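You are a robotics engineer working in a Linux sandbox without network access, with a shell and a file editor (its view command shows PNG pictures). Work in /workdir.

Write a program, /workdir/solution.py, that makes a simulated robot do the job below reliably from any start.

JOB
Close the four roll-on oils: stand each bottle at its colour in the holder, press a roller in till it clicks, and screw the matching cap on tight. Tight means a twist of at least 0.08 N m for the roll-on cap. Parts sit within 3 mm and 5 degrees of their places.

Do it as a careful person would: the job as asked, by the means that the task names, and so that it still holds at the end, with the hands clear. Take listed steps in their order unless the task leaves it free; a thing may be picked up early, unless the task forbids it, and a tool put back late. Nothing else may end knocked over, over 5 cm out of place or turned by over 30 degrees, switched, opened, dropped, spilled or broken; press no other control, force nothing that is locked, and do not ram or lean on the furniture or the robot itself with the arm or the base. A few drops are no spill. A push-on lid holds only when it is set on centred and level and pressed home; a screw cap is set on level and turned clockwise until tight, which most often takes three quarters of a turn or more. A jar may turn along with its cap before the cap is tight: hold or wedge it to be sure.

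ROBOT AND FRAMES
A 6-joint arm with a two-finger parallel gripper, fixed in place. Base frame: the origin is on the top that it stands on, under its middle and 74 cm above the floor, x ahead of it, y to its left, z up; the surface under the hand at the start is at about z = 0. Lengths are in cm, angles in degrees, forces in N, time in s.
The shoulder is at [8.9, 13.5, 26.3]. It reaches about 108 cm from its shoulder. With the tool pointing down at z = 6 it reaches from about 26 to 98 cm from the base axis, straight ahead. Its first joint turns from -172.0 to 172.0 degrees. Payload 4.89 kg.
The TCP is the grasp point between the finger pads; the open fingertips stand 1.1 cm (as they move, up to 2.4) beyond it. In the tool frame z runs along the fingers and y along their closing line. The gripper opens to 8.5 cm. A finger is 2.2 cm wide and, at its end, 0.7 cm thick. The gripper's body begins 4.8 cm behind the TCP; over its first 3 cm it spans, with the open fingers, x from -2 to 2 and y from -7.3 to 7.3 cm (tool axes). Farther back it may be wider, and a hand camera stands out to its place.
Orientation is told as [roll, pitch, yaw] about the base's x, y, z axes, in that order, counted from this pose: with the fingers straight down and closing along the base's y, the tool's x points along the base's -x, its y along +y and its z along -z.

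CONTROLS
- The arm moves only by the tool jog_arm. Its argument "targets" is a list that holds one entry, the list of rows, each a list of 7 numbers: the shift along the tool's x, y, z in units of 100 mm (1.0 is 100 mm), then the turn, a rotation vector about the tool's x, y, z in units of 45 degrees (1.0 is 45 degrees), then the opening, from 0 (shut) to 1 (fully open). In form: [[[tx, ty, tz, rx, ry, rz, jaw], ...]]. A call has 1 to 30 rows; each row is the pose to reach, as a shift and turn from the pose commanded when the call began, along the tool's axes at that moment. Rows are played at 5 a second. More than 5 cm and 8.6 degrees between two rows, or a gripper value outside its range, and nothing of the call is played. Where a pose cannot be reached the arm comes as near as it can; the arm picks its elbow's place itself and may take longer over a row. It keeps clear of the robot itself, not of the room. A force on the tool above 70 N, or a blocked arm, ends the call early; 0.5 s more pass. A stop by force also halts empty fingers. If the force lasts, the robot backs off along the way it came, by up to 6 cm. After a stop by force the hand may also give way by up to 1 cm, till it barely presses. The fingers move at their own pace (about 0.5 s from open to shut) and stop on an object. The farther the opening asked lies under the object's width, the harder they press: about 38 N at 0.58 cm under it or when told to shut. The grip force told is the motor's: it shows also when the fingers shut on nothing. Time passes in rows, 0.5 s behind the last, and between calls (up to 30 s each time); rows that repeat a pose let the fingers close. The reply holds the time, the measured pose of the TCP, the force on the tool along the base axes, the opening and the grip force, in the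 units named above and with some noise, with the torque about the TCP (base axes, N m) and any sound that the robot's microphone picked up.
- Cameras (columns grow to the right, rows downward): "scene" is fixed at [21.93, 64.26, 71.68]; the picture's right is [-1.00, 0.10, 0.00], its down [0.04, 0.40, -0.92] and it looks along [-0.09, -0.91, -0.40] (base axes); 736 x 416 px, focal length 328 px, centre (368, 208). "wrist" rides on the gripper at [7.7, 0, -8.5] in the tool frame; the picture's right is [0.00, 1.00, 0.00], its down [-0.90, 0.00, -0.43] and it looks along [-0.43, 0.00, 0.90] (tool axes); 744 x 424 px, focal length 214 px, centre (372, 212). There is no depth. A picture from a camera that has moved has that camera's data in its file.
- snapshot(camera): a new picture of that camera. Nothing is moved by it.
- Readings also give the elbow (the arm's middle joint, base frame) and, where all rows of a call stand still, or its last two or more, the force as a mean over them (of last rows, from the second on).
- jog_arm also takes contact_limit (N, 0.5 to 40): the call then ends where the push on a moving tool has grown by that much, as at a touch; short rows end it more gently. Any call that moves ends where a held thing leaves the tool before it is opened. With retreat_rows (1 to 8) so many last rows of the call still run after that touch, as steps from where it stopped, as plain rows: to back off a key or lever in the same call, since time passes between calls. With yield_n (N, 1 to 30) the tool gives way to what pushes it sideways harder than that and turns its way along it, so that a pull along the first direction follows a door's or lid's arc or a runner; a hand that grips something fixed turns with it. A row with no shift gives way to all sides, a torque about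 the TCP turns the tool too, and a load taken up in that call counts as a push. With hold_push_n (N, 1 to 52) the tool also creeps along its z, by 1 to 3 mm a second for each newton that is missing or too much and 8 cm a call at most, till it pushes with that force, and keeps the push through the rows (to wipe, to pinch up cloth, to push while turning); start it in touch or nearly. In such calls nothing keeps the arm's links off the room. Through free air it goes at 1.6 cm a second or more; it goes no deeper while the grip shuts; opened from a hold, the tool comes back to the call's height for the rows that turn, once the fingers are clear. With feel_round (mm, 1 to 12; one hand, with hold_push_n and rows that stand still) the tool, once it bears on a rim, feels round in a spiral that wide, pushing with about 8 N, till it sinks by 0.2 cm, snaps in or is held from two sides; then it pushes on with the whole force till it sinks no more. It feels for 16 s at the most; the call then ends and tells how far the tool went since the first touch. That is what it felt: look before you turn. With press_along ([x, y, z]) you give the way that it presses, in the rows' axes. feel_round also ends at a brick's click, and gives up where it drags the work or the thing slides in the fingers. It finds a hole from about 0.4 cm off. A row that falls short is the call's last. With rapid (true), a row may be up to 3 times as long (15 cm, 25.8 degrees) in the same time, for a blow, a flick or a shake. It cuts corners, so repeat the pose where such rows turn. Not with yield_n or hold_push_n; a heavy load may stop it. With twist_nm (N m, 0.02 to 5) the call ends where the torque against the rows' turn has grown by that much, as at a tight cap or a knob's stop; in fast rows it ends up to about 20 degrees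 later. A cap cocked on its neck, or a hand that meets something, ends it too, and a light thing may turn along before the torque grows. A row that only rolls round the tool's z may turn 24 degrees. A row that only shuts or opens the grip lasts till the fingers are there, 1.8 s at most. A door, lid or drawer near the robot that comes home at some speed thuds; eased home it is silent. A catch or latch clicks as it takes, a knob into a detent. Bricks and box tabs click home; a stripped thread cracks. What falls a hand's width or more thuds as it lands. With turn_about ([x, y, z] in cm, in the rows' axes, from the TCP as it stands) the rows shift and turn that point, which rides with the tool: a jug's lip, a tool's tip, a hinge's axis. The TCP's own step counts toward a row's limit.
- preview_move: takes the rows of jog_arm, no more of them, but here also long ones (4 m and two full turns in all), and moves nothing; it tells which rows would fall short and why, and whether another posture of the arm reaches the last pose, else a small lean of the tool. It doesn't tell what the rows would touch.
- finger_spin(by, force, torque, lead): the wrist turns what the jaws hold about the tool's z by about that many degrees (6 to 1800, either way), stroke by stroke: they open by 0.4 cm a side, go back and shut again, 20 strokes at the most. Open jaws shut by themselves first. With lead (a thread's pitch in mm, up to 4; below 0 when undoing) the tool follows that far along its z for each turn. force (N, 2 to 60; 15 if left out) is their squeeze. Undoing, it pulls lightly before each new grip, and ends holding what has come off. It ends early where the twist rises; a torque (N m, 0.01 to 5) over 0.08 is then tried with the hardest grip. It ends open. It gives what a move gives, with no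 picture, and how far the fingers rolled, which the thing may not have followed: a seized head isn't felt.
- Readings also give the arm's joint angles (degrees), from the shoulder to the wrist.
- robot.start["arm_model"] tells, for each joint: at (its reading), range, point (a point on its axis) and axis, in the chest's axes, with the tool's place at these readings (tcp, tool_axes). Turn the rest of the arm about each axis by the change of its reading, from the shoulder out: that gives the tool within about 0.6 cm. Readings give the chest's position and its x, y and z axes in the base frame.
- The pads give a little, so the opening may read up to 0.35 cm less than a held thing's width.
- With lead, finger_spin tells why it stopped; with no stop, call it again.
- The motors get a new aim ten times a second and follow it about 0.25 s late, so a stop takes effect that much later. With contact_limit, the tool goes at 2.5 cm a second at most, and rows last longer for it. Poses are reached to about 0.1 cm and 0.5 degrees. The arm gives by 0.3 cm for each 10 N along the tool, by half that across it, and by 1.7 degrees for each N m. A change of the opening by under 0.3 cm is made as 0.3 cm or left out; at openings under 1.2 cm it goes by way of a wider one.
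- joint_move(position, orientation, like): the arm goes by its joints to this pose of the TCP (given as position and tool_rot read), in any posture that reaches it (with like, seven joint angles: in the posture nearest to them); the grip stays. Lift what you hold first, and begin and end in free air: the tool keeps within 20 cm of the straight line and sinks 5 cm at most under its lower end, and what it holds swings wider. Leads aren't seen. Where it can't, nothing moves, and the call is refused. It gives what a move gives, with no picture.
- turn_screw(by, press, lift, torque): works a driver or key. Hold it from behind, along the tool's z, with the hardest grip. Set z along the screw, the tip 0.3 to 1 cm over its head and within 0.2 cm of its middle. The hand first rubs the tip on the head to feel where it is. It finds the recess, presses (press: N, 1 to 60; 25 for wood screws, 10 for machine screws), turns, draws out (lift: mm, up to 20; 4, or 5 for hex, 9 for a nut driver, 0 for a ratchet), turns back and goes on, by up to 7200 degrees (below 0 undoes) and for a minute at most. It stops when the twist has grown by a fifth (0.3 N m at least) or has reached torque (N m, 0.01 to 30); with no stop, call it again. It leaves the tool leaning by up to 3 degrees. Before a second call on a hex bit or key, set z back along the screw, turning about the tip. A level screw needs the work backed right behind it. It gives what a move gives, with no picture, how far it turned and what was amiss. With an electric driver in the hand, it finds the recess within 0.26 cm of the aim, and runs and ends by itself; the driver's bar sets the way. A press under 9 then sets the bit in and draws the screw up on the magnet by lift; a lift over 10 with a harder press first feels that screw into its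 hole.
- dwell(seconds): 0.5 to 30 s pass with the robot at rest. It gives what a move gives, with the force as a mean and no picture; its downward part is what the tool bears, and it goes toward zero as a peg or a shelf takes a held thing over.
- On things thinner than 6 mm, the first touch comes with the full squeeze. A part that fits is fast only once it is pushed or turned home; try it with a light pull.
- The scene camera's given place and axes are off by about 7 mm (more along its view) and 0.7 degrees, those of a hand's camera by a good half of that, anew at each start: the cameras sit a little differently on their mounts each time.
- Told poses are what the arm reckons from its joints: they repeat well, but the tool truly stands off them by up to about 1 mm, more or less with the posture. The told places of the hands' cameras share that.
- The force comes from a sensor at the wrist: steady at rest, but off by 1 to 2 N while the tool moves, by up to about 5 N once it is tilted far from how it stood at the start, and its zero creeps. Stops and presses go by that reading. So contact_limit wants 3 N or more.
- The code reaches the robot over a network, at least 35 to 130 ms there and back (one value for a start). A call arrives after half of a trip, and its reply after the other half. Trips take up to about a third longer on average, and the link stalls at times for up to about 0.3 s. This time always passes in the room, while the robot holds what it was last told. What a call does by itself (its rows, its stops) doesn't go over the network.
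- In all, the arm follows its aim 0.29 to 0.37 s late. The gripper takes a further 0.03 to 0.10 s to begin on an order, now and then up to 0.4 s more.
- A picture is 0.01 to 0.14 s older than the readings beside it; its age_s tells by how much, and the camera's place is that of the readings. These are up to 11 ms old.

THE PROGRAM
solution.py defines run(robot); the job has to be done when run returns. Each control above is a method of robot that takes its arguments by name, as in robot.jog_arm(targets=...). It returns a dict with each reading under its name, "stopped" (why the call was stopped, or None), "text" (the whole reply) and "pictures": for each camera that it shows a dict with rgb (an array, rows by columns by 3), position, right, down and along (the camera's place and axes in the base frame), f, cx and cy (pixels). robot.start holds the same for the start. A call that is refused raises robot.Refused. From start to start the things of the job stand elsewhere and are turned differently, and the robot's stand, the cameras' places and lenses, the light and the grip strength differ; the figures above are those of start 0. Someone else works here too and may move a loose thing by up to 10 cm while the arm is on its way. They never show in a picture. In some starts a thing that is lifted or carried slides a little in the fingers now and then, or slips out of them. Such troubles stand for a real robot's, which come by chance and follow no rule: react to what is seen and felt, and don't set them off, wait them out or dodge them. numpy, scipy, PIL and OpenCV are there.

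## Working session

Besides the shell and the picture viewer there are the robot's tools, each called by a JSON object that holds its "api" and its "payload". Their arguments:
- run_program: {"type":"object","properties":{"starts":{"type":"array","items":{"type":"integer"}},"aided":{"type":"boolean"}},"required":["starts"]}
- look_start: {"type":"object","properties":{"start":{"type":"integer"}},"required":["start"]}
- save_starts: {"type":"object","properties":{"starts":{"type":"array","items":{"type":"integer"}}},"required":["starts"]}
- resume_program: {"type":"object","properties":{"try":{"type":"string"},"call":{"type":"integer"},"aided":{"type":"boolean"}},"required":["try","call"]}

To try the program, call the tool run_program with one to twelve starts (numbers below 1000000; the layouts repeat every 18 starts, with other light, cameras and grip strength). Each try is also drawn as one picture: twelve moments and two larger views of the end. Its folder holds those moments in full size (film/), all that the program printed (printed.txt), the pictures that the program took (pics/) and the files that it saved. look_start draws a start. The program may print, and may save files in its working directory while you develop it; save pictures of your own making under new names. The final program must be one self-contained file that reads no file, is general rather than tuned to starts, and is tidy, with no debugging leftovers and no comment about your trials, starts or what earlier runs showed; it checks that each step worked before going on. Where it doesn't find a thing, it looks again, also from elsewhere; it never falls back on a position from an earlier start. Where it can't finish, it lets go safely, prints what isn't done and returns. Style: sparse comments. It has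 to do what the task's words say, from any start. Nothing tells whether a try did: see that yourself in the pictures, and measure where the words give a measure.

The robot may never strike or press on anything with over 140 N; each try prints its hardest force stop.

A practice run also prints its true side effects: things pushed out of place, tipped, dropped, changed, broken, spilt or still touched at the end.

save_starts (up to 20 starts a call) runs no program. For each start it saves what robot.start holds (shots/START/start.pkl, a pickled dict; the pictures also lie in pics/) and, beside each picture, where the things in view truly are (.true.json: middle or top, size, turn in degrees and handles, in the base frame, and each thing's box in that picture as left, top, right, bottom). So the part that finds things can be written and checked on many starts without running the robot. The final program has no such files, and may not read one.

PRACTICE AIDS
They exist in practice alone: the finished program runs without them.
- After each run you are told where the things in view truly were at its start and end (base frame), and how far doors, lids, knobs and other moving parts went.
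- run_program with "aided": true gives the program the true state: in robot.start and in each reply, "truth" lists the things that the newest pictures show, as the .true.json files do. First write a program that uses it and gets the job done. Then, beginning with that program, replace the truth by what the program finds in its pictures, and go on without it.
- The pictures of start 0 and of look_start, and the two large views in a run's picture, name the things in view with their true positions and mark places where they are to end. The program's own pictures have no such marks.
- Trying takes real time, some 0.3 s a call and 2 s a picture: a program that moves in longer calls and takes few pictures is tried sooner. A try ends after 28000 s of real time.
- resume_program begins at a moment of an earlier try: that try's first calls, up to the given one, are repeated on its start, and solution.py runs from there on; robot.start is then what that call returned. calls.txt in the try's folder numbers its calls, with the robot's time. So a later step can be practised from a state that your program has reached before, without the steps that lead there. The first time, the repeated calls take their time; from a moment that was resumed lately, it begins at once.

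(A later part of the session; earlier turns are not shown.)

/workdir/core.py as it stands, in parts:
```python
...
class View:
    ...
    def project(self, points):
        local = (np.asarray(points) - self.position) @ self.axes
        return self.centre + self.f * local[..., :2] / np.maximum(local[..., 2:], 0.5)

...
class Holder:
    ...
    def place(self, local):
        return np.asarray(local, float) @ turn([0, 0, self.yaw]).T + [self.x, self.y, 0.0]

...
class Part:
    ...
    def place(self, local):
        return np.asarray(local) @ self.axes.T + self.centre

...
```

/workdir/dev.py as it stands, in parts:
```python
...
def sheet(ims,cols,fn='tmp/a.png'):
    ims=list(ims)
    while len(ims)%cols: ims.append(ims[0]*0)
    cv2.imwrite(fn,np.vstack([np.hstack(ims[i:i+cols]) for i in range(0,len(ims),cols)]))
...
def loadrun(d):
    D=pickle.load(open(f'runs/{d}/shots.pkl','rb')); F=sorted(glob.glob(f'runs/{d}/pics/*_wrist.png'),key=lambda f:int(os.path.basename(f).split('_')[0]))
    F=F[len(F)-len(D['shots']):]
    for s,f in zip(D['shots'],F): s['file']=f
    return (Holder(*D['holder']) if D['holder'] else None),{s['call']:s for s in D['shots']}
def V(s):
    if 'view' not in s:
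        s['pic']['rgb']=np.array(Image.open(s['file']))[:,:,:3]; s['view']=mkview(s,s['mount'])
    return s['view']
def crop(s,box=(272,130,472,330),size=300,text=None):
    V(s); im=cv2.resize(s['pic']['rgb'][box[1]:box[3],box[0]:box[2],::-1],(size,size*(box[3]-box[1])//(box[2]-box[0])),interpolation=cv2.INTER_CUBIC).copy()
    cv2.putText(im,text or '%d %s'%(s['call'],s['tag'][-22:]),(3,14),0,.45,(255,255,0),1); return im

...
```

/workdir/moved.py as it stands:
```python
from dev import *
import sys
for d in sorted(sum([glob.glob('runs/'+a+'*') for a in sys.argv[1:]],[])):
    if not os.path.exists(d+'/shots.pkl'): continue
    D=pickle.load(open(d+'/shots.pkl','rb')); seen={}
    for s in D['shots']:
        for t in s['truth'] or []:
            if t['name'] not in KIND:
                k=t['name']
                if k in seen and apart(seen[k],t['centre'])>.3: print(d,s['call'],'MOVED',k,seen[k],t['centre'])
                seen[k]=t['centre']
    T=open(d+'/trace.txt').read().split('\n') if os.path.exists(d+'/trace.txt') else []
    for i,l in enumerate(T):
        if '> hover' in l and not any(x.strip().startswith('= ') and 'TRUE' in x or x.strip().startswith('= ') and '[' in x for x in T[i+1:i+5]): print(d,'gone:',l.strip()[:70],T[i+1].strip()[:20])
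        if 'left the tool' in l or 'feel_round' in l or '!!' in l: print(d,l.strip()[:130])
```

{"api": "run_program", "payload": {"starts": [45,63,100,101,102,103,104,105,106,107,108,109]}}

```text
start 45: the program ran to its end; ended at 1084 s after 555 calls; force stops 0; side effects: none; picture: runs/022_start45/film.png
truly, at the start (base frame, cm): roll-on bottle middle [79.4, -14.0, 3.5], turned -142.0 degrees; roll-on bottle middle [75.8, -34.2, 3.5], turned 45.0 degrees; roll-on bottle middle [75.9, -22.2, 3.5], turned -142.0 degrees; roll-on bottle middle [88.2, -28.8, 3.5], turned 120.0 degrees; roller fitment middle [22.2, -28.7, 0.7], turned 87.0 degrees; roll-on cap middle [45.8, -9.5, 1.2], turned -68.0 degrees; roller fitment middle [39.7, -30.5, 0.7], turned -24.0 degrees; roll-on cap middle [56.9, -15.9, 1.2], turned 90.0 degrees; roller fitment middle [38.7, -11.9, 0.7], turned 128.0 degrees; roll-on cap middle [53.6, -11.2, 1.2], turned 10.0 degrees; roller fitment middle [28.1, -20.4, 0.7], turned -68.0 degrees; roll-on cap middle [46.5, -3.4, 1.2], turned -167.0 degrees; roll-on leaflet middle [50.3, -47.5, 13.3], turned 171.0 degrees; roller block middle [30.5, -27.0, 0.9], turned 180.0 degrees
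truly, at the end (base frame, cm): roll-on bottle middle [64.3, -24.0, 4.1], turned -178.0 degrees; roll-on bottle middle [58.1, -24.0, 4.1], turned 1.0 degrees; roll-on bottle middle [51.9, -24.0, 4.1], turned -179.0 degrees; roll-on bottle middle [45.7, -24.0, 4.1], turned 91.0 degrees; roll-on cap middle [64.3, -24.0, 7.9], turned -131.0 degrees; roll-on cap middle [58.1, -24.0, 7.9], turned 136.0 degrees; roll-on cap middle [51.9, -24.0, 7.9], turned -71.0 degrees; roll-on cap middle [45.7, -24.0, 7.9], turned -98.0 degrees; roll-on leaflet middle [50.3, -47.5, 13.3], turned 171.0 degrees; roller block middle [30.5, -27.0, 0.9], turned 180.0 degrees
All four oils are closed.
END time 1084.4 cpu 13 calls 555 pics 43

start 63: the program ran to its end; ended at 1096 s after 561 calls; force stops 0; side effects: none; picture: runs/022_start63/film.png
truly, at the start (base frame, cm): roll-on bottle middle [79.4, -14.0, 3.5], turned -142.0 degrees; roll-on bottle middle [75.8, -34.2, 3.5], turned 45.0 degrees; roll-on bottle middle [75.9, -22.2, 3.5], turned -142.0 degrees; roll-on bottle middle [88.2, -28.8, 3.5], turned 120.0 degrees; roller fitment middle [22.2, -28.7, 0.7], turned 87.0 degrees; roll-on cap middle [45.8, -9.5, 1.2], turned -68.0 degrees; roller fitment middle [39.7, -30.5, 0.7], turned -24.0 degrees; roll-on cap middle [56.9, -15.9, 1.2], turned 90.0 degrees; roller fitment middle [38.7, -11.9, 0.7], turned 128.0 degrees; roll-on cap middle [53.6, -11.2, 1.2], turned 10.0 degrees; roller fitment middle [28.1, -20.4, 0.7], turned -68.0 degrees; roll-on cap middle [46.5, -3.4, 1.2], turned -167.0 degrees; roller block middle [30.5, -27.0, 0.9], turned 180.0 degrees
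truly, at the end (base frame, cm): roll-on bottle middle [64.3, -24.0, 4.1], turned -179.0 degrees; roll-on bottle middle [58.1, -24.0, 4.1], turned 2.0 degrees; roll-on bottle middle [51.9, -24.0, 4.1], turned -178.0 degrees; roll-on bottle middle [45.7, -24.0, 4.1], turned 92.0 degrees; roll-on cap middle [64.3, -24.0, 7.9], turned -70.0 degrees; roll-on cap middle [58.1, -24.0, 7.9], turned 105.0 degrees; roll-on cap middle [51.9, -24.0, 7.9], turned -73.0 degrees; roll-on cap middle [45.7, -24.0, 7.9], turned -46.0 degrees; roll-on leaflet middle [50.3, -47.5, 13.3], turned 171.0 degrees; roller block middle [30.5, -27.0, 0.9], turned 180.0 degrees
All four oils are closed.
END time 1095.5 cpu 13 calls 561 pics 44

start 100: the program ran to its end; ended at 1203 s after 614 calls; force stops 0; side effects: none; picture: runs/022_start100/film.png
truly, at the start (base frame, cm): roll-on bottle middle [79.8, -22.0, 3.5], turned 129.0 degrees; roll-on bottle middle [63.8, -37.7, 3.5], turned 0.0 degrees; roll-on bottle middle [73.0, -30.3, 3.5], turned 5.0 degrees; roll-on bottle middle [84.8, -26.0, 3.5], turned 146.0 degrees; roller fitment middle [41.2, -18.1, 0.7], turned -165.0 degrees; roll-on cap middle [52.0, -18.5, 1.2], turned 81.0 degrees; roller fitment middle [46.9, -11.4, 0.7], turned -168.0 degrees; roll-on cap middle [68.8, -16.5, 1.2], turned -65.0 degrees; roller fitment middle [40.2, -35.4, 0.7], turned -108.0 degrees; roll-on cap middle [35.3, -19.7, 1.2], turned 103.0 degrees; roller fitment middle [45.2, -21.4, 0.7], turned 17.0 degrees; roll-on cap middle [48.5, -4.3, 1.2], turned -98.0 degrees; roller block middle [25.5, -32.0, 0.9], turned 180.0 degrees; roll-on leaflet middle [43.1, -52.5, 13.3], turned 174.0 degrees
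truly, at the end (base frame, cm): roll-on bottle middle [59.3, -29.0, 4.1], turned 91.0 degrees; roll-on bottle middle [53.1, -29.0, 4.1], turned -90.0 degrees; roll-on bottle middle [46.9, -29.0, 4.1], turned -88.0 degrees; roll-on bottle middle [40.7, -29.0, 4.1], turned 91.0 degrees; roll-on cap middle [59.3, -29.0, 7.9], turned -72.0 degrees; roll-on cap middle [53.1, -29.0, 7.9], turned -99.0 degrees; roll-on cap middle [46.9, -29.0, 7.9], turned 75.0 degrees; roll-on cap middle [40.7, -29.0, 7.9], turned -68.0 degrees; roll-on leaflet middle [43.1, -52.5, 13.3], turned 174.0 degrees; roller block middle [25.5, -32.0, 0.9], turned 180.0 degrees
Trying again: the pink bottle bears too soon; it may have slid in the fingers.
Trying again: no clear way for the arm.
All four oils are closed.
END time 1203.2 cpu 11 calls 614 pics 49

start 101: the program ran to its end; ended at 1017 s after 527 calls; force stops 0; side effects: none; picture: runs/022_start101/film.png
truly, at the start (base frame, cm): roll-on bottle middle [70.4, -16.5, 3.5], turned 154.0 degrees; roll-on bottle middle [76.8, -31.6, 3.5], turned -39.0 degrees; roll-on bottle middle [66.0, -21.3, 3.5], turned 24.0 degrees; roll-on bottle middle [79.0, -24.1, 3.5], turned 80.0 degrees; roller fitment middle [57.6, -13.2, 0.7], turned -20.0 degrees; roll-on cap middle [32.3, -12.8, 1.2], turned -137.0 degrees; roller fitment middle [40.4, -32.9, 0.7], turned 176.0 degrees; roll-on cap middle [68.0, -10.2, 1.2], turned 5.0 degrees; roller fitment middle [51.2, -13.1, 0.7], turned -13.0 degrees; roll-on cap middle [40.5, -13.6, 1.2], turned -156.0 degrees; roller fitment middle [42.7, -23.0, 0.7], turned -77.0 degrees; roll-on cap middle [53.9, -6.9, 1.2], turned -76.0 degrees; roller block middle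 [30.5, -32.0, 0.9], turned 180.0 degrees; roll-on leaflet middle [54.1, -50.6, 13.3], turned -179.0 degrees
truly, at the end (base frame, cm): roll-on bottle middle [64.3, -29.0, 4.1], turned 92.0 degrees; roll-on bottle middle [58.1, -29.0, 4.1], turned -88.0 degrees; roll-on bottle middle [51.9, -29.0, 4.1], turned 0.0 degrees; roll-on bottle middle [45.7, -29.0, 4.1], turned 1.0 degrees; roll-on cap middle [64.3, -29.0, 7.9], turned -100.0 degrees; roll-on cap middle [58.1, -29.0, 7.9], turned -70.0 degrees; roll-on cap middle [51.9, -29.0, 7.9], turned -95.0 degrees; roll-on cap middle [45.7, -29.0, 7.9], turned -100.0 degrees; roll-on leaflet middle [54.1, -50.6, 13.3], turned -179.0 degrees; roller block middle [30.5, -32.0, 0.9], turned 180.0 degrees
All four oils are closed.
END time 1017.1 cpu 13 calls 527 pics 40

start 102: the program ran to its end; ended at 1081 s after 571 calls; force stops 0; side effects: none; picture: runs/022_start102/film.png
truly, at the start (base frame, cm): roll-on bottle middle [69.1, -9.5, 3.5], turned -29.0 degrees; roll-on bottle middle [77.6, -33.7, 3.5], turned 19.0 degrees; roll-on bottle middle [77.4, -19.5, 3.5], turned -173.0 degrees; roll-on bottle middle [78.0, -42.4, 3.5], turned -22.0 degrees; roller fitment middle [40.2, -12.0, 0.7], turned 95.0 degrees; roll-on cap middle [48.7, -18.6, 1.2], turned -32.0 degrees; roller fitment middle [35.3, -23.2, 0.7], turned -9.0 degrees; roll-on cap middle [71.7, -21.9, 1.2], turned -124.0 degrees; roller fitment middle [39.1, -23.1, 0.7], turned 15.0 degrees; roll-on cap middle [57.6, -20.7, 1.2], turned -114.0 degrees; roller fitment middle [56.2, -36.4, 0.7], turned 80.0 degrees; roll-on cap middle [62.1, -12.7, 1.2], turned 51.0 degrees; roller block middle [30.5, -32.0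, 0.9], turned 180.0 degrees; roll-on leaflet middle [51.2, -52.0, 13.3], turned -178.0 degrees
truly, at the end (base frame, cm): roll-on bottle middle [64.3, -29.0, 4.1], turned -90.0 degrees; roll-on bottle middle [58.1, -29.0, 4.1], turned 1.0 degrees; roll-on bottle middle [51.9, -29.0, 4.1], turned 91.0 degrees; roll-on bottle middle [45.7, -29.0, 4.1], turned -89.0 degrees; roll-on cap middle [64.3, -29.0, 7.9], turned -82.0 degrees; roll-on cap middle [58.1, -29.0, 7.9], turned -80.0 degrees; roll-on cap middle [51.9, -29.0, 7.9], turned -77.0 degrees; roll-on cap middle [45.7, -29.0, 7.9], turned -74.0 degrees; roll-on leaflet middle [51.2, -52.0, 13.3], turned -178.0 degrees; roller block middle [30.5, -32.0, 0.9], turned 180.0 degrees
Trying again: no clear way for the arm.
All four oils are closed.
END time 1080.9 cpu 12 calls 571 pics 44

start 103: the program ran to its end; ended at 1034 s after 537 calls; force stops 0; side effects: none; picture: runs/022_start103/film.png
truly, at the start (base frame, cm): roll-on bottle middle [35.0, -66.5, 3.5], turned -45.0 degrees; roll-on bottle middle [11.3, -67.4, 3.5], turned -169.0 degrees; roll-on bottle middle [23.1, -71.6, 3.5], turned 90.0 degrees; roll-on bottle middle [14.2, -79.9, 3.5], turned 15.0 degrees; roller fitment middle [33.9, -24.4, 0.7], turned -141.0 degrees; roll-on cap middle [29.3, -30.4, 1.2], turned -37.0 degrees; roll-on cap middle [44.8, -46.0, 1.2], turned -31.0 degrees; roller fitment middle [37.6, -38.5, 0.7], turned 46.0 degrees; roll-on cap middle [35.5, -43.6, 1.2], turned -93.0 degrees; roll-on cap middle [32.8, -49.8, 1.2], turned 123.0 degrees
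truly, at the end (base frame, cm): roll-on bottle middle [21.0, -59.3, 4.1], turned -179.0 degrees; roll-on bottle middle [21.0, -53.0, 4.1], turned 90.0 degrees; roll-on bottle middle [21.0, -46.9, 4.1], turned 2.0 degrees; roll-on bottle middle [21.0, -40.6, 4.1], turned -90.0 degrees; roll-on cap middle [21.0, -59.3, 7.9], turned -176.0 degrees; roll-on cap middle [21.0, -53.0, 7.9], turned 167.0 degrees; roll-on cap middle [21.0, -46.9, 7.9], turned 167.0 degrees; roll-on cap middle [21.0, -40.6, 7.9], turned 164.0 degrees; roll-on leaflet middle [-5.4, -57.3, 13.3], turned 92.0 degrees; roller block middle [17.7, -25.3, 0.9], turned 90.0 degrees
All four oils are closed.
END time 1034.4 cpu 9 calls 537 pics 40

start 104: the program ran to its end; ended at 1078 s after 575 calls; force stops 0; side effects: none; picture: runs/022_start104/film.png
truly, at the start (base frame, cm): roll-on bottle middle [80.1, -13.6, 3.5], turned -90.0 degrees; roll-on bottle middle [69.1, -30.4, 3.5], turned 113.0 degrees; roll-on bottle middle [78.3, -21.4, 3.5], turned 139.0 degrees; roll-on bottle middle [86.0, -35.4, 3.5], turned -133.0 degrees; roller fitment middle [49.8, -28.7, 0.7], turned -156.0 degrees; roll-on cap middle [41.2, -6.0, 1.2], turned 25.0 degrees; roller fitment middle [39.8, -32.9, 0.7], turned -97.0 degrees; roll-on cap middle [70.4, -17.9, 1.2], turned 22.0 degrees; roller fitment middle [31.1, -38.9, 0.7], turned -24.0 degrees; roll-on cap middle [38.8, -16.3, 1.2], turned 165.0 degrees; roller fitment middle [17.6, -25.3, 0.7], turned 142.0 degrees; roll-on cap middle [62.4, -11.6, 1.2], turned -11.0 degrees
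truly, at the end (base frame, cm): roll-on bottle middle [64.3, -24.0, 4.1], turned -178.0 degrees; roll-on bottle middle [58.1, -24.0, 4.1], turned 90.0 degrees; roll-on bottle middle [51.9, -24.0, 4.1], turned 91.0 degrees; roll-on bottle middle [45.7, -24.0, 4.1], turned -179.0 degrees; roll-on cap middle [64.3, -24.0, 7.9], turned -69.0 degrees; roll-on cap middle [58.1, -24.0, 7.9], turned -83.0 degrees; roll-on cap middle [51.9, -24.0, 7.9], turned -74.0 degrees; roll-on cap middle [45.7, -24.0, 7.9], turned -36.0 degrees; roll-on leaflet middle [55.3, -46.9, 13.3], turned 178.0 degrees; roller block middle [30.5, -27.0, 0.9], turned 180.0 degrees
All four oils are closed.
END time 1077.6 cpu 12 calls 575 pics 48

start 105: the program ran to its end; ended at 1138 s after 583 calls; force stops 0; side effects: none; picture: runs/022_start105/film.png
truly, at the start (base frame, cm): roll-on bottle middle [83.1, -28.1, 3.5], turned 146.0 degrees; roll-on bottle middle [67.2, -38.3, 3.5], turned 123.0 degrees; roll-on bottle middle [76.6, -19.3, 3.5], turned 85.0 degrees; roll-on bottle middle [74.5, -27.6, 3.5], turned -24.0 degrees; roller fitment middle [26.8, -22.4, 0.7], turned -132.0 degrees; roll-on cap middle [52.6, -3.9, 1.2], turned 127.0 degrees; roller fitment middle [19.1, -34.9, 0.7], turned -167.0 degrees; roll-on cap middle [61.0, -7.5, 1.2], turned -145.0 degrees; roller fitment middle [35.0, -25.9, 0.7], turned 1.0 degrees; roll-on cap middle [55.9, -16.2, 1.2], turned -129.0 degrees; roller fitment middle [39.4, -20.9, 0.7], turned -173.0 degrees; roll-on cap middle [50.0, -20.4, 1.2], turned -166.0 degrees; roller block middle [30.5, -34.1, 0.9], turned -147.0 degrees; roll-on leaflet middle [62.5, -54.8, 13.3], turned 177.0 degrees
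truly, at the end (base frame, cm): roll-on bottle middle [64.3, -29.0, 4.1], turned 91.0 degrees; roll-on bottle middle [58.1, -29.0, 4.1], turned 91.0 degrees; roll-on bottle middle [51.9, -29.0, 4.1], turned 2.0 degrees; roll-on bottle middle [45.7, -29.0, 4.1], turned -89.0 degrees; roll-on cap middle [64.3, -29.0, 7.9], turned -55.0 degrees; roll-on cap middle [58.1, -29.0, 7.9], turned 109.0 degrees; roll-on cap middle [51.9, -29.0, 7.9], turned -99.0 degrees; roll-on cap middle [45.7, -29.0, 7.9], turned -70.0 degrees; roll-on leaflet middle [62.5, -54.8, 13.3], turned 177.0 degrees; roller block middle [30.5, -34.1, 0.9], turned -147.0 degrees
Trying again: the roller slipped out of the fingers.
All four oils are closed.
END time 1137.6 cpu 12 calls 583 pics 46

start 106: the program ran to its end; ended at 1005 s after 516 calls; force stops 0; side effects: none; picture: runs/022_start106/film.png
truly, at the start (base frame, cm): roll-on bottle middle [93.4, -10.1, 3.5], turned -16.0 degrees; roll-on bottle middle [74.4, -34.2, 3.5], turned 80.0 degrees; roll-on bottle middle [66.2, -13.1, 3.5], turned -70.0 degrees; roll-on bottle middle [81.3, -38.0, 3.5], turned 20.0 degrees; roller fitment middle [51.5, -5.3, 0.7], turned 12.0 degrees; roll-on cap middle [40.4, -15.7, 1.2], turned 14.0 degrees; roller fitment middle [32.3, -18.6, 0.7], turned 0.0 degrees; roll-on cap middle [68.2, -7.3, 1.2], turned -49.0 degrees; roller fitment middle [52.5, -17.4, 0.7], turned 141.0 degrees; roll-on cap middle [57.2, -6.7, 1.2], turned 157.0 degrees; roller fitment middle [38.4, -34.4, 0.7], turned -131.0 degrees; roll-on cap middle [59.9, -13.0, 1.2], turned -127.0 degrees; roll-on leaflet middle [53.7, -49.2, 13.3], turned 175.0 degrees; roller block middle [28.3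, -25.9, 0.9], turned 175.0 degrees
truly, at the end (base frame, cm): roll-on bottle middle [64.3, -24.0, 4.1], turned -89.0 degrees; roll-on bottle middle [58.1, -24.0, 4.1], turned 1.0 degrees; roll-on bottle middle [51.9, -24.0, 4.1], turned -179.0 degrees; roll-on bottle middle [45.7, -24.0, 4.1], turned 1.0 degrees; roll-on cap middle [64.3, -24.0, 7.9], turned -15.0 degrees; roll-on cap middle [58.1, -24.0, 7.9], turned -57.0 degrees; roll-on cap middle [51.9, -24.0, 7.9], turned -103.0 degrees; roll-on cap middle [45.7, -24.0, 7.9], turned -151.0 degrees; roll-on leaflet middle [53.7, -49.2, 13.3], turned 175.0 degrees; roller block middle [28.3, -25.9, 0.9], turned 175.0 degrees
All four oils are closed.
END time 1004.6 cpu 11 calls 516 pics 40

start 107: the program ran to its end; ended at 1091 s after 528 calls; force stops 0; side effects: none; picture: runs/022_start107/film.png
truly, at the start (base frame, cm): roll-on bottle middle [35.2, -79.3, 3.5], turned 5.0 degrees; roll-on bottle middle [29.5, -55.1, 3.5], turned -82.0 degrees; roll-on bottle middle [35.1, -74.2, 3.5], turned 84.0 degrees; roll-on bottle middle [16.6, -73.0, 3.5], turned 16.0 degrees; roller fitment middle [38.2, -39.3, 0.7], turned -76.0 degrees; roll-on cap middle [30.9, -47.3, 1.2], turned 45.0 degrees; roller fitment middle [27.4, -32.3, 0.7], turned 107.0 degrees; roll-on cap middle [35.7, -62.2, 1.2], turned -137.0 degrees; roller fitment middle [15.2, -41.8, 0.7], turned 98.0 degrees; roll-on cap middle [31.8, -35.0, 1.2], turned 9.0 degrees; roller fitment middle [16.6, -37.7, 0.7], turned 163.0 degrees; roll-on cap middle [29.0, -61.9, 1.2], turned -84.0 degrees; roll-on leaflet middle [-1.4, -54.2, 13.3], turned 95.0 degrees; roller block middle [17.7, -25.3, 0.9],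 turned 90.0 degrees
truly, at the end (base frame, cm): roll-on bottle middle [20.9, -59.3, 4.1], turned -89.0 degrees; roll-on bottle middle [20.9, -53.1, 4.1], turned -178.0 degrees; roll-on bottle middle [20.9, -46.9, 4.1], turned 1.0 degrees; roll-on bottle middle [21.0, -40.7, 4.1], turned -89.0 degrees; roll-on cap middle [20.9, -59.3, 7.9], turned 174.0 degrees; roll-on cap middle [20.9, -53.1, 7.9], turned -115.0 degrees; roll-on cap middle [20.9, -46.9, 7.9], turned -111.0 degrees; roll-on cap middle [21.0, -40.7, 7.9], turned 163.0 degrees; roll-on leaflet middle [-1.4, -54.2, 13.3], turned 95.0 degrees; roller block middle [17.7, -25.3, 0.9], turned 90.0 degrees
All four oils are closed.
END time 1091.2 cpu 12 calls 528 pics 40

start 108: the program ran to its end; ended at 1066 s after 538 calls; force stops 0; side effects: none; picture: runs/022_start108/film.png
truly, at the start (base frame, cm): roll-on bottle middle [73.0, -23.1, 3.5], turned 2.0 degrees; roll-on bottle middle [54.5, -30.7, 3.5], turned -56.0 degrees; roll-on bottle middle [55.4, -15.6, 3.5], turned -126.0 degrees; roll-on bottle middle [65.9, -22.0, 3.5], turned -7.0 degrees; roller fitment middle [32.0, -17.0, 0.7], turned -9.0 degrees; roll-on cap middle [40.7, -8.4, 1.2], turned -151.0 degrees; roller fitment middle [40.9, -3.0, 0.7], turned 172.0 degrees; roll-on cap middle [55.0, -7.1, 1.2], turned 79.0 degrees; roller fitment middle [34.6, -4.3, 0.7], turned 115.0 degrees; roll-on cap middle [48.5, -14.8, 1.2], turned 72.0 degrees; roller fitment middle [37.7, -34.8, 0.8], turned -119.0 degrees; roll-on cap middle [46.9, -4.4, 1.2], turned -180.0 degrees
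truly, at the end (base frame, cm): roll-on bottle middle [54.3, -24.0, 4.1], turned -89.0 degrees; roll-on bottle middle [48.1, -24.0, 4.1], turned -89.0 degrees; roll-on bottle middle [41.9, -24.0, 4.1], turned -178.0 degrees; roll-on bottle middle [35.7, -24.0, 4.1], turned -88.0 degrees; roll-on cap middle [54.3, -24.0, 7.9], turned -102.0 degrees; roll-on cap middle [48.1, -24.0, 7.9], turned -47.0 degrees; roll-on cap middle [41.9, -24.0, 7.9], turned -101.0 degrees; roll-on cap middle [35.7, -24.0, 7.9], turned -96.0 degrees; roll-on leaflet middle [43.5, -49.8, 13.3], turned 180.0 degrees; roller block middle [20.5, -27.0, 0.9], turned 180.0 degrees
All four oils are closed.
END time 1065.8 cpu 10 calls 538 pics 40

start 109: the program ran to its end; ended at 1021 s after 540 calls; force stops 0; side effects: none; picture: runs/022_start109/film.png
truly, at the start (base frame, cm): roll-on bottle middle [58.8, -20.0, 3.5], turned -101.0 degrees; roll-on bottle middle [50.0, -37.4, 3.5], turned -169.0 degrees; roll-on bottle middle [54.5, -39.3, 3.5], turned 20.0 degrees; roll-on bottle middle [72.2, -31.4, 3.5], turned -121.0 degrees; roller fitment middle [36.8, -34.8, 0.7], turned -139.0 degrees; roll-on cap middle [43.4, -19.6, 1.2], turned 156.0 degrees; roller fitment middle [27.5, -22.1, 0.7], turned -86.0 degrees; roll-on cap middle [56.4, -14.6, 1.2], turned -12.0 degrees; roller fitment middle [21.7, -22.8, 0.7], turned -80.0 degrees; roll-on cap middle [31.1, -14.1, 1.2], turned 2.0 degrees; roller fitment middle [41.9, -39.8, 0.7], turned -73.0 degrees; roll-on cap middle [44.4, -11.7, 1.2], turned 21.0 degrees
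truly, at the end (base frame, cm): roll-on bottle middle [49.3, -29.0, 4.1], turned -178.0 degrees; roll-on bottle middle [43.1, -29.0, 4.1], turned 91.0 degrees; roll-on bottle middle [36.9, -29.0, 4.1], turned 1.0 degrees; roll-on bottle middle [30.7, -29.0, 4.1], turned -179.0 degrees; roll-on cap middle [49.3, -29.0, 7.9], turned -99.0 degrees; roll-on cap middle [43.1, -29.0, 7.9], turned -76.0 degrees; roll-on cap middle [36.9, -29.0, 7.9], turned -46.0 degrees; roll-on cap middle [30.7, -29.0, 7.9], turned -47.0 degrees; roll-on leaflet middle [41.3, -54.0, 13.3], turned 178.0 degrees; roller block middle [15.5, -32.0, 0.9], turned 180.0 degrees
All four oils are closed.
END time 1020.6 cpu 11 calls 540 pics 41
```

```bash
cd /workdir && python3 moved.py 022 | grep -v feel_round | cut -c1-200; python3 - <<'E'
from dev import *
ims=[]
for d in sorted(glob.glob('runs/022_*')):
    d=d.split('/')[-1]; h,S=loadrun(d); s=list(S.values())[-1]; v=V(s)
    c=v.project(h.place([0,0,4])).astype(int); x=int(np.clip(c[0],190,744-190)); y=int(np.clip(c[1],100,424-100))
    ims.append(crop(s,(x-190,y-100,x+190,y+100),456,d))
sheet(ims,3)
E
grep -h finger_spin runs/022_*/trace.txt | sed 's/.*\(the twist[^[]*\)\[.*fingers rolled: \([0-9.]*\).*/\1 \2/' | awk '{print $NF}' | sort -n | tr '\n' ' '; grep -h finger_spin runs/022_*/trace.txt | grep -vc "rose to the torque"; grep -h "heard" runs/022_*/trace.txt | sed 's/.*heard/heard/' | sort | uniq -c
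```

```text
runs/022_start100 !! 98 Trouble('the pink bottle bears too soon; it may have slid in the fingers')
runs/022_start100 !! 488 NoWay('no clear way for the arm')
runs/022_start102 gone: > hover roller[40.15 -12.15 1.10] y0 t0 r0.86 Grip(-41,0,1.4) #109 look
runs/022_start102 !! 295 NoWay('no clear way for the arm')
runs/022_start104 gone: > hover roller[17.71 -25.21 1.10] y0 t0 r0.72 Grip(-94,15,1.4) #127 look
runs/022_start105 #169 jog_arm {} [35.22, -21.18, 10.09] [-0.2, -0.7, -0.4] 0.43 stopped in row 6: the held thing left the tool; the commanded pose 
runs/022_start105 !! 169 Trouble('the roller slipped out of the fingers')
runs/022_start109 gone: > hover roller[27.45 -22.06 1.10] y0 t0 r0.64 Grip(-72,0,1.4) #112 look
runs/022_start63 gone: > hover roller[28.11 -20.26 1.10] y0 t0 r0.59 Grip(-99,0,1.4) #111 look
520.0 520.0 520.0 520.0 521.0 522.0 522.0 522.0 522.0 522.0 522.0 522.0 523.0 524.0 524.0 524.0 524.0 526.0 527.0 528.0 530.0 530.0 532.0 535.0 535.0 535.0 535.0 535.0 537.0 537.0 537.0 537.0 538.0 538.0 539.0 539.0 539.0 539.0 540.0 540.0 540.0 540.0 540.0 540.0 540.0 547.0 547.0 547.0 0
     48 heard: snap']
```

View /workdir/tmp/a.png

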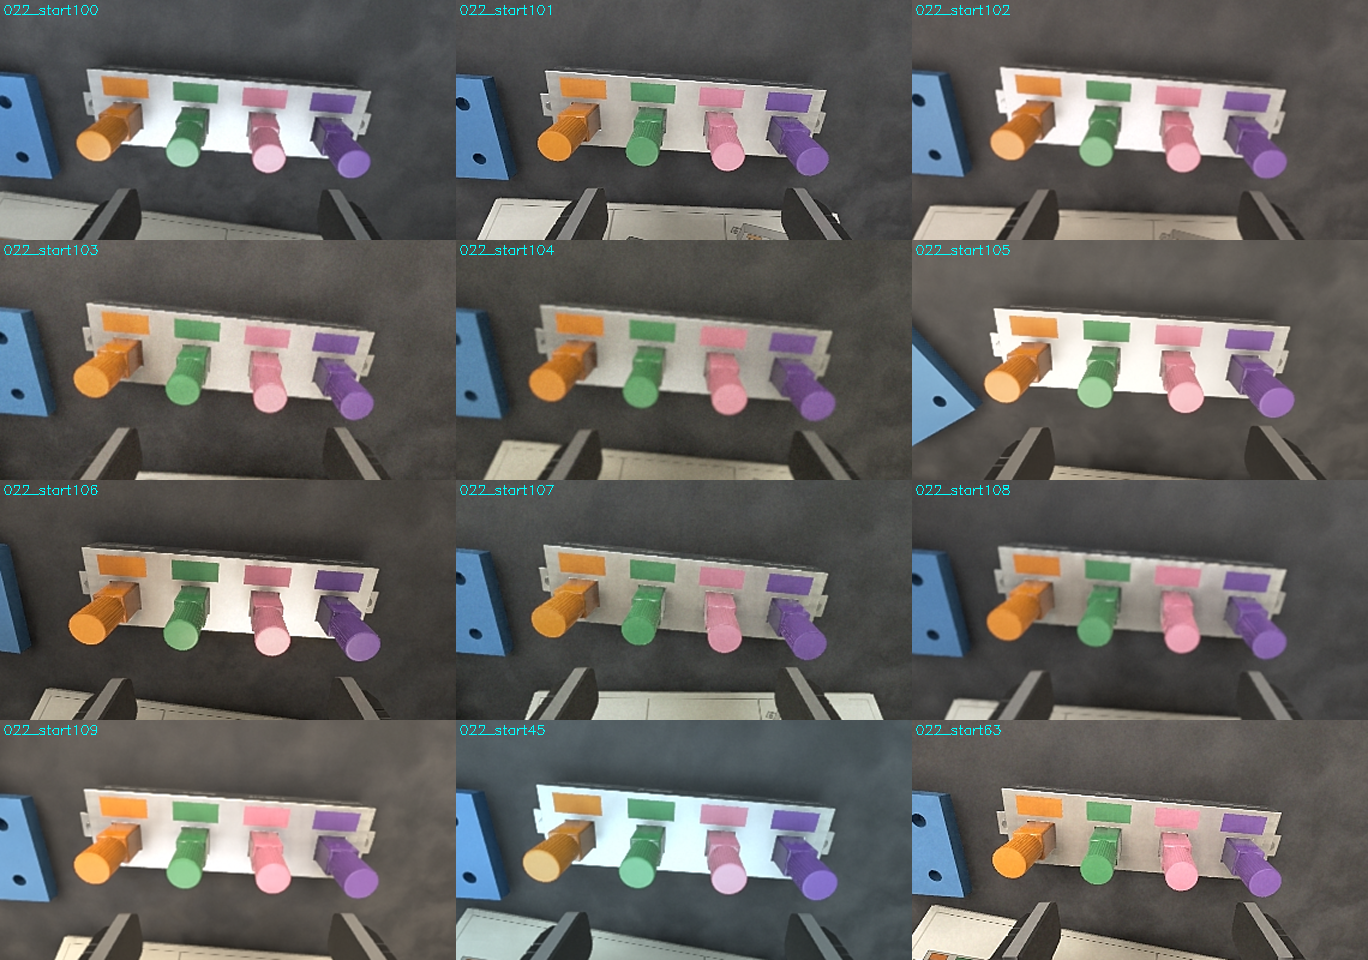

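```bash
cd /workdir && for s in 100 102; do grep -n "NoWay" -B 14 -A 8 runs/022_start$s/trace.txt | cut -c1-230; echo; done; grep -n "bears too soon" -B 16 -A 22 runs/022_start100/trace.txt | cut -c1-200;  grep -n "slipped" -B 9 -A 16 runs/022_start105/trace.txt | cut -c1-200
```

```text
390-      #478 look 
391-      = green cap[50.23 -7.64 1.65] y-2 t180 r0.98
392-    = False
393-  > pick green cap[50.23 -7.64 1.65] y-2 t180 r0.98 Grip(0,50,1.4)
394-    > hover green cap[50.23 -7.64 1.65] y-2 t180 r0.98 Grip(0,50,1.4)
395-      #481 look 
396-      = green cap[50.20 -7.63 1.65] y-2 t180 r0.93
397-    > close_on green cap[50.20 -7.63 1.65] y-2 t180 r0.93 Grip(0,50,1.4)
398-      gap 2.29 force 27.0 load green cap[0.05 0.00 2.51] y0 t130 r0.93
399-    = True
400-  > put green cap[50.03 -7.62 1.20] y-2 t90 r0.93
401-    #486 preview would fall short: row 5 (row 5: the arm would meet the robot's body; short by 1.1 cm and 0.0 degrees; no clear posture reaches the last pose from here
402-    #487 preview would fall short: row 6 (row 6: the arm would meet the robot's body; short by 1.1 cm and 0.0 degrees; no clear posture reaches the last pose from here
403-    #488 preview would fall short: row 6 (row 6: the arm would meet the robot's body; short by 1.1 cm and 0.0 degrees; no clear posture reaches the last pose from here
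404:  !! 488 NoWay('no clear way for the arm')
405-> recover
406-  > set_aside
407-    > put green cap[49.97 -7.45 1.65] y-27 t180 r0.93
408-      #493 jog_arm {'contact_limit': 3.0} [51.73, -8.34, 3.25] [1.5, 0.8, -0.9] 2.29 stopped in row 10: the force on the tool changed by as much as was ask []
409-> found_at_place cap green
410-  > inspect cap green
411-    #498 look 
412-    = False

236-  > set_aside
237-    > put roller[46.08 -10.57 0.75] y16 t97 r0.97
238-      #281 jog_arm {'contact_limit': 3.0} [46.66, -10.4, 2.79] [0.9, -0.8, 1.0] 1.52 stopped in row 10: the force on the tool changed by as much as was ask []
239-  > pick roller[46.08 -10.57 0.75] y16 t97 r0.97 Grip(0,60,1.4)
240-    > hover roller[46.08 -10.57 0.75] y16 t97 r0.97 Grip(0,60,1.4)
241-      #288 look 
242-      = roller[46.03 -10.59 0.75] y10 t97 r0.93
243-    > close_on roller[46.03 -10.59 0.75] y10 t97 r0.93 Grip(0,60,1.4)
244-      gap 1.33 force 31.0 load roller[-0.43 0.00 2.45] y0 t37 r0.93
245-    = True
246-  > put roller[46.03 -10.58 1.10] y10 t0 r0.93
247-    #293 preview would fall short: row 5 (row 5: the arm would meet the robot's body; short by 7.3 cm and 3.0 degrees; no clear posture reaches the last pose from here
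248-    #294 preview would fall short: row 5, 6 (row 5: the arm would meet the robot's body; short by 0.3 cm and 2.0 degrees; no clear posture reaches the last pose from h
249-    #295 preview would fall short: row 5, 6 (row 5: the arm would meet the robot's body; short by 0.5 cm and 1.0 degrees; no clear posture reaches the last pose from h
250:  !! 295 NoWay('no clear way for the arm')
251-> recover
252-  > set_aside
253-    > put roller[37.08 -7.58 0.75] y-88 t97 r0.93
254-      #300 jog_arm {'contact_limit': 3.0} [37.09, -9.47, 2.35] [-2.4, 0.3, -0.3] 1.33 stopped in row 10: the force on the tool changed by as much as was ask []
255-> found_at_place roller purple
256-  > inspect roller purple
257-    #306 look 
258-    = False

86-  > pick pink bottle[63.77 -37.65 3.50] y91 t0 r0.92 Grip(270,0,1.4)
87-    > hover pink bottle[63.77 -37.65 3.50] y91 t0 r0.92 Grip(270,0,1.4)
88-      #88 look 
89-      = pink bottle[63.78 -37.63 3.50] y90 t0 r0.96
90-    > close_on pink bottle[63.78 -37.63 3.50] y90 t0 r0.96 Grip(270,0,1.4)
91-      gap 2.39 force 30.3 load pink bottle[0.00 -0.00 2.13] y0 t0 r0.96
92-    = True
93-  > bring pink
94-    > line_up [53.08 -28.95 0.00] 3.25 -89.98
95-      #97 jog_arm {'contact_limit': 4.0} [53.15, -28.95, 10.73] [1.1, -0.2, 0.6] 2.39 stopped in row 4: the force on the tool changed by as much as was aske []
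96-      foot [53.15 -28.94 5.10] lean 0.00
97-  > sink
98-    > bears_within 0.85
99-      #98 jog_arm {'contact_limit': 4.0} [53.12, -28.93, 10.73] [1.3, -0.3, 0.9] 2.39 stopped in row 3: the force on the tool changed by as much as was aske []
100-      = False
101-      foot [53.12 -28.92 5.10] lean -0.00
102:  !! 98 Trouble('the pink bottle bears too soon; it may have slid in the fingers')
103-> recover
104-  > set_aside
105-    > put pink bottle[58.97 -19.45 3.50] y-34 t0 r0.96
106-      #104 jog_arm {'contact_limit': 3.0} [58.93, -19.43, 7.97] [0.4, -0.1, 1.4] 2.39 stopped in row 3: the force on the tool changed by as much as was aske []
107-> found_at_place bottle pink
108-  > inspect bottle pink
109-    #109 look 
110-    = False
111-> look_at [53.13 -28.93 16.73] 16 (0, 40, -40)
112-  #112 look 
113-> fit bottle pink None
114-  > pick pink bottle[58.49 -19.11 3.50] y56 t0 r0.89 Grip(270,0,1.4)
115-    > hover pink bottle[58.49 -19.11 3.50] y56 t0 r0.89 Grip(270,0,1.4)
116-      #115 look 
117-      = pink bottle[58.48 -19.11 3.50] y56 t0 r0.94
118-    > close_on pink bottle[58.48 -19.11 3.50] y56 t0 r0.94 Grip(270,0,1.4)
119-      gap 2.39 force 31.6 load pink bottle[0.04 -0.00 2.11] y0 t0 r0.94
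120-    = True
121-  > bring pink
122-    > line_up [53.08 -28.95 0.00] 3.25 -89.98
123-      foot [53.06 -28.95 3.27] lean 0.10
124-  > sink
149-    > hover roller[26.85 -22.38 0.75] y523 t97 r0.97 Grip(0,0,1.4)
150-      #162 look 
151-      = roller[26.88 -22.38 0.75] y521 t97 r0.85
152-    > close_on roller[26.88 -22.38 0.75] y521 t97 r0.85 Grip(0,0,1.4)
153-      gap 1.52 force 28.2 load roller[-0.01 0.00 1.83] y0 t97 r0.85
154-    = True
155-  > set_aside
156-    > put roller[67.01 -16.50 0.75] y-27 t97 r0.85
157-      #169 jog_arm {} [35.22, -21.18, 10.09] [-0.2, -0.7, -0.4] 0.43 stopped in row 6: the held thing left the tool; the commanded pose is  []
158:  !! 169 Trouble('the roller slipped out of the fingers')
159-> recover
160-> found_at_place roller green
161-  > inspect roller green
162-    #174 look 
163-    = False
164-> look_at [35.24 -21.16 16.09] 16 (0, 40, -40)
165-  #177 look 
166-> fit roller pink None
167-  > pick roller[39.37 -20.88 0.75] y121 t97 r0.94 Grip(180,0,1.4)
168-    > hover roller[39.37 -20.88 0.75] y121 t97 r0.94 Grip(180,0,1.4)
169-      #180 look 
170-      = roller[39.44 -20.89 0.75] y121 t97 r0.87
171-    > close_on roller[39.44 -20.89 0.75] y121 t97 r0.87 Grip(180,0,1.4)
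172-      gap 1.52 force 29.3 load roller[-0.01 0.00 1.92] y180 t97 r0.87
173-    = True
174-  > set_aside
```

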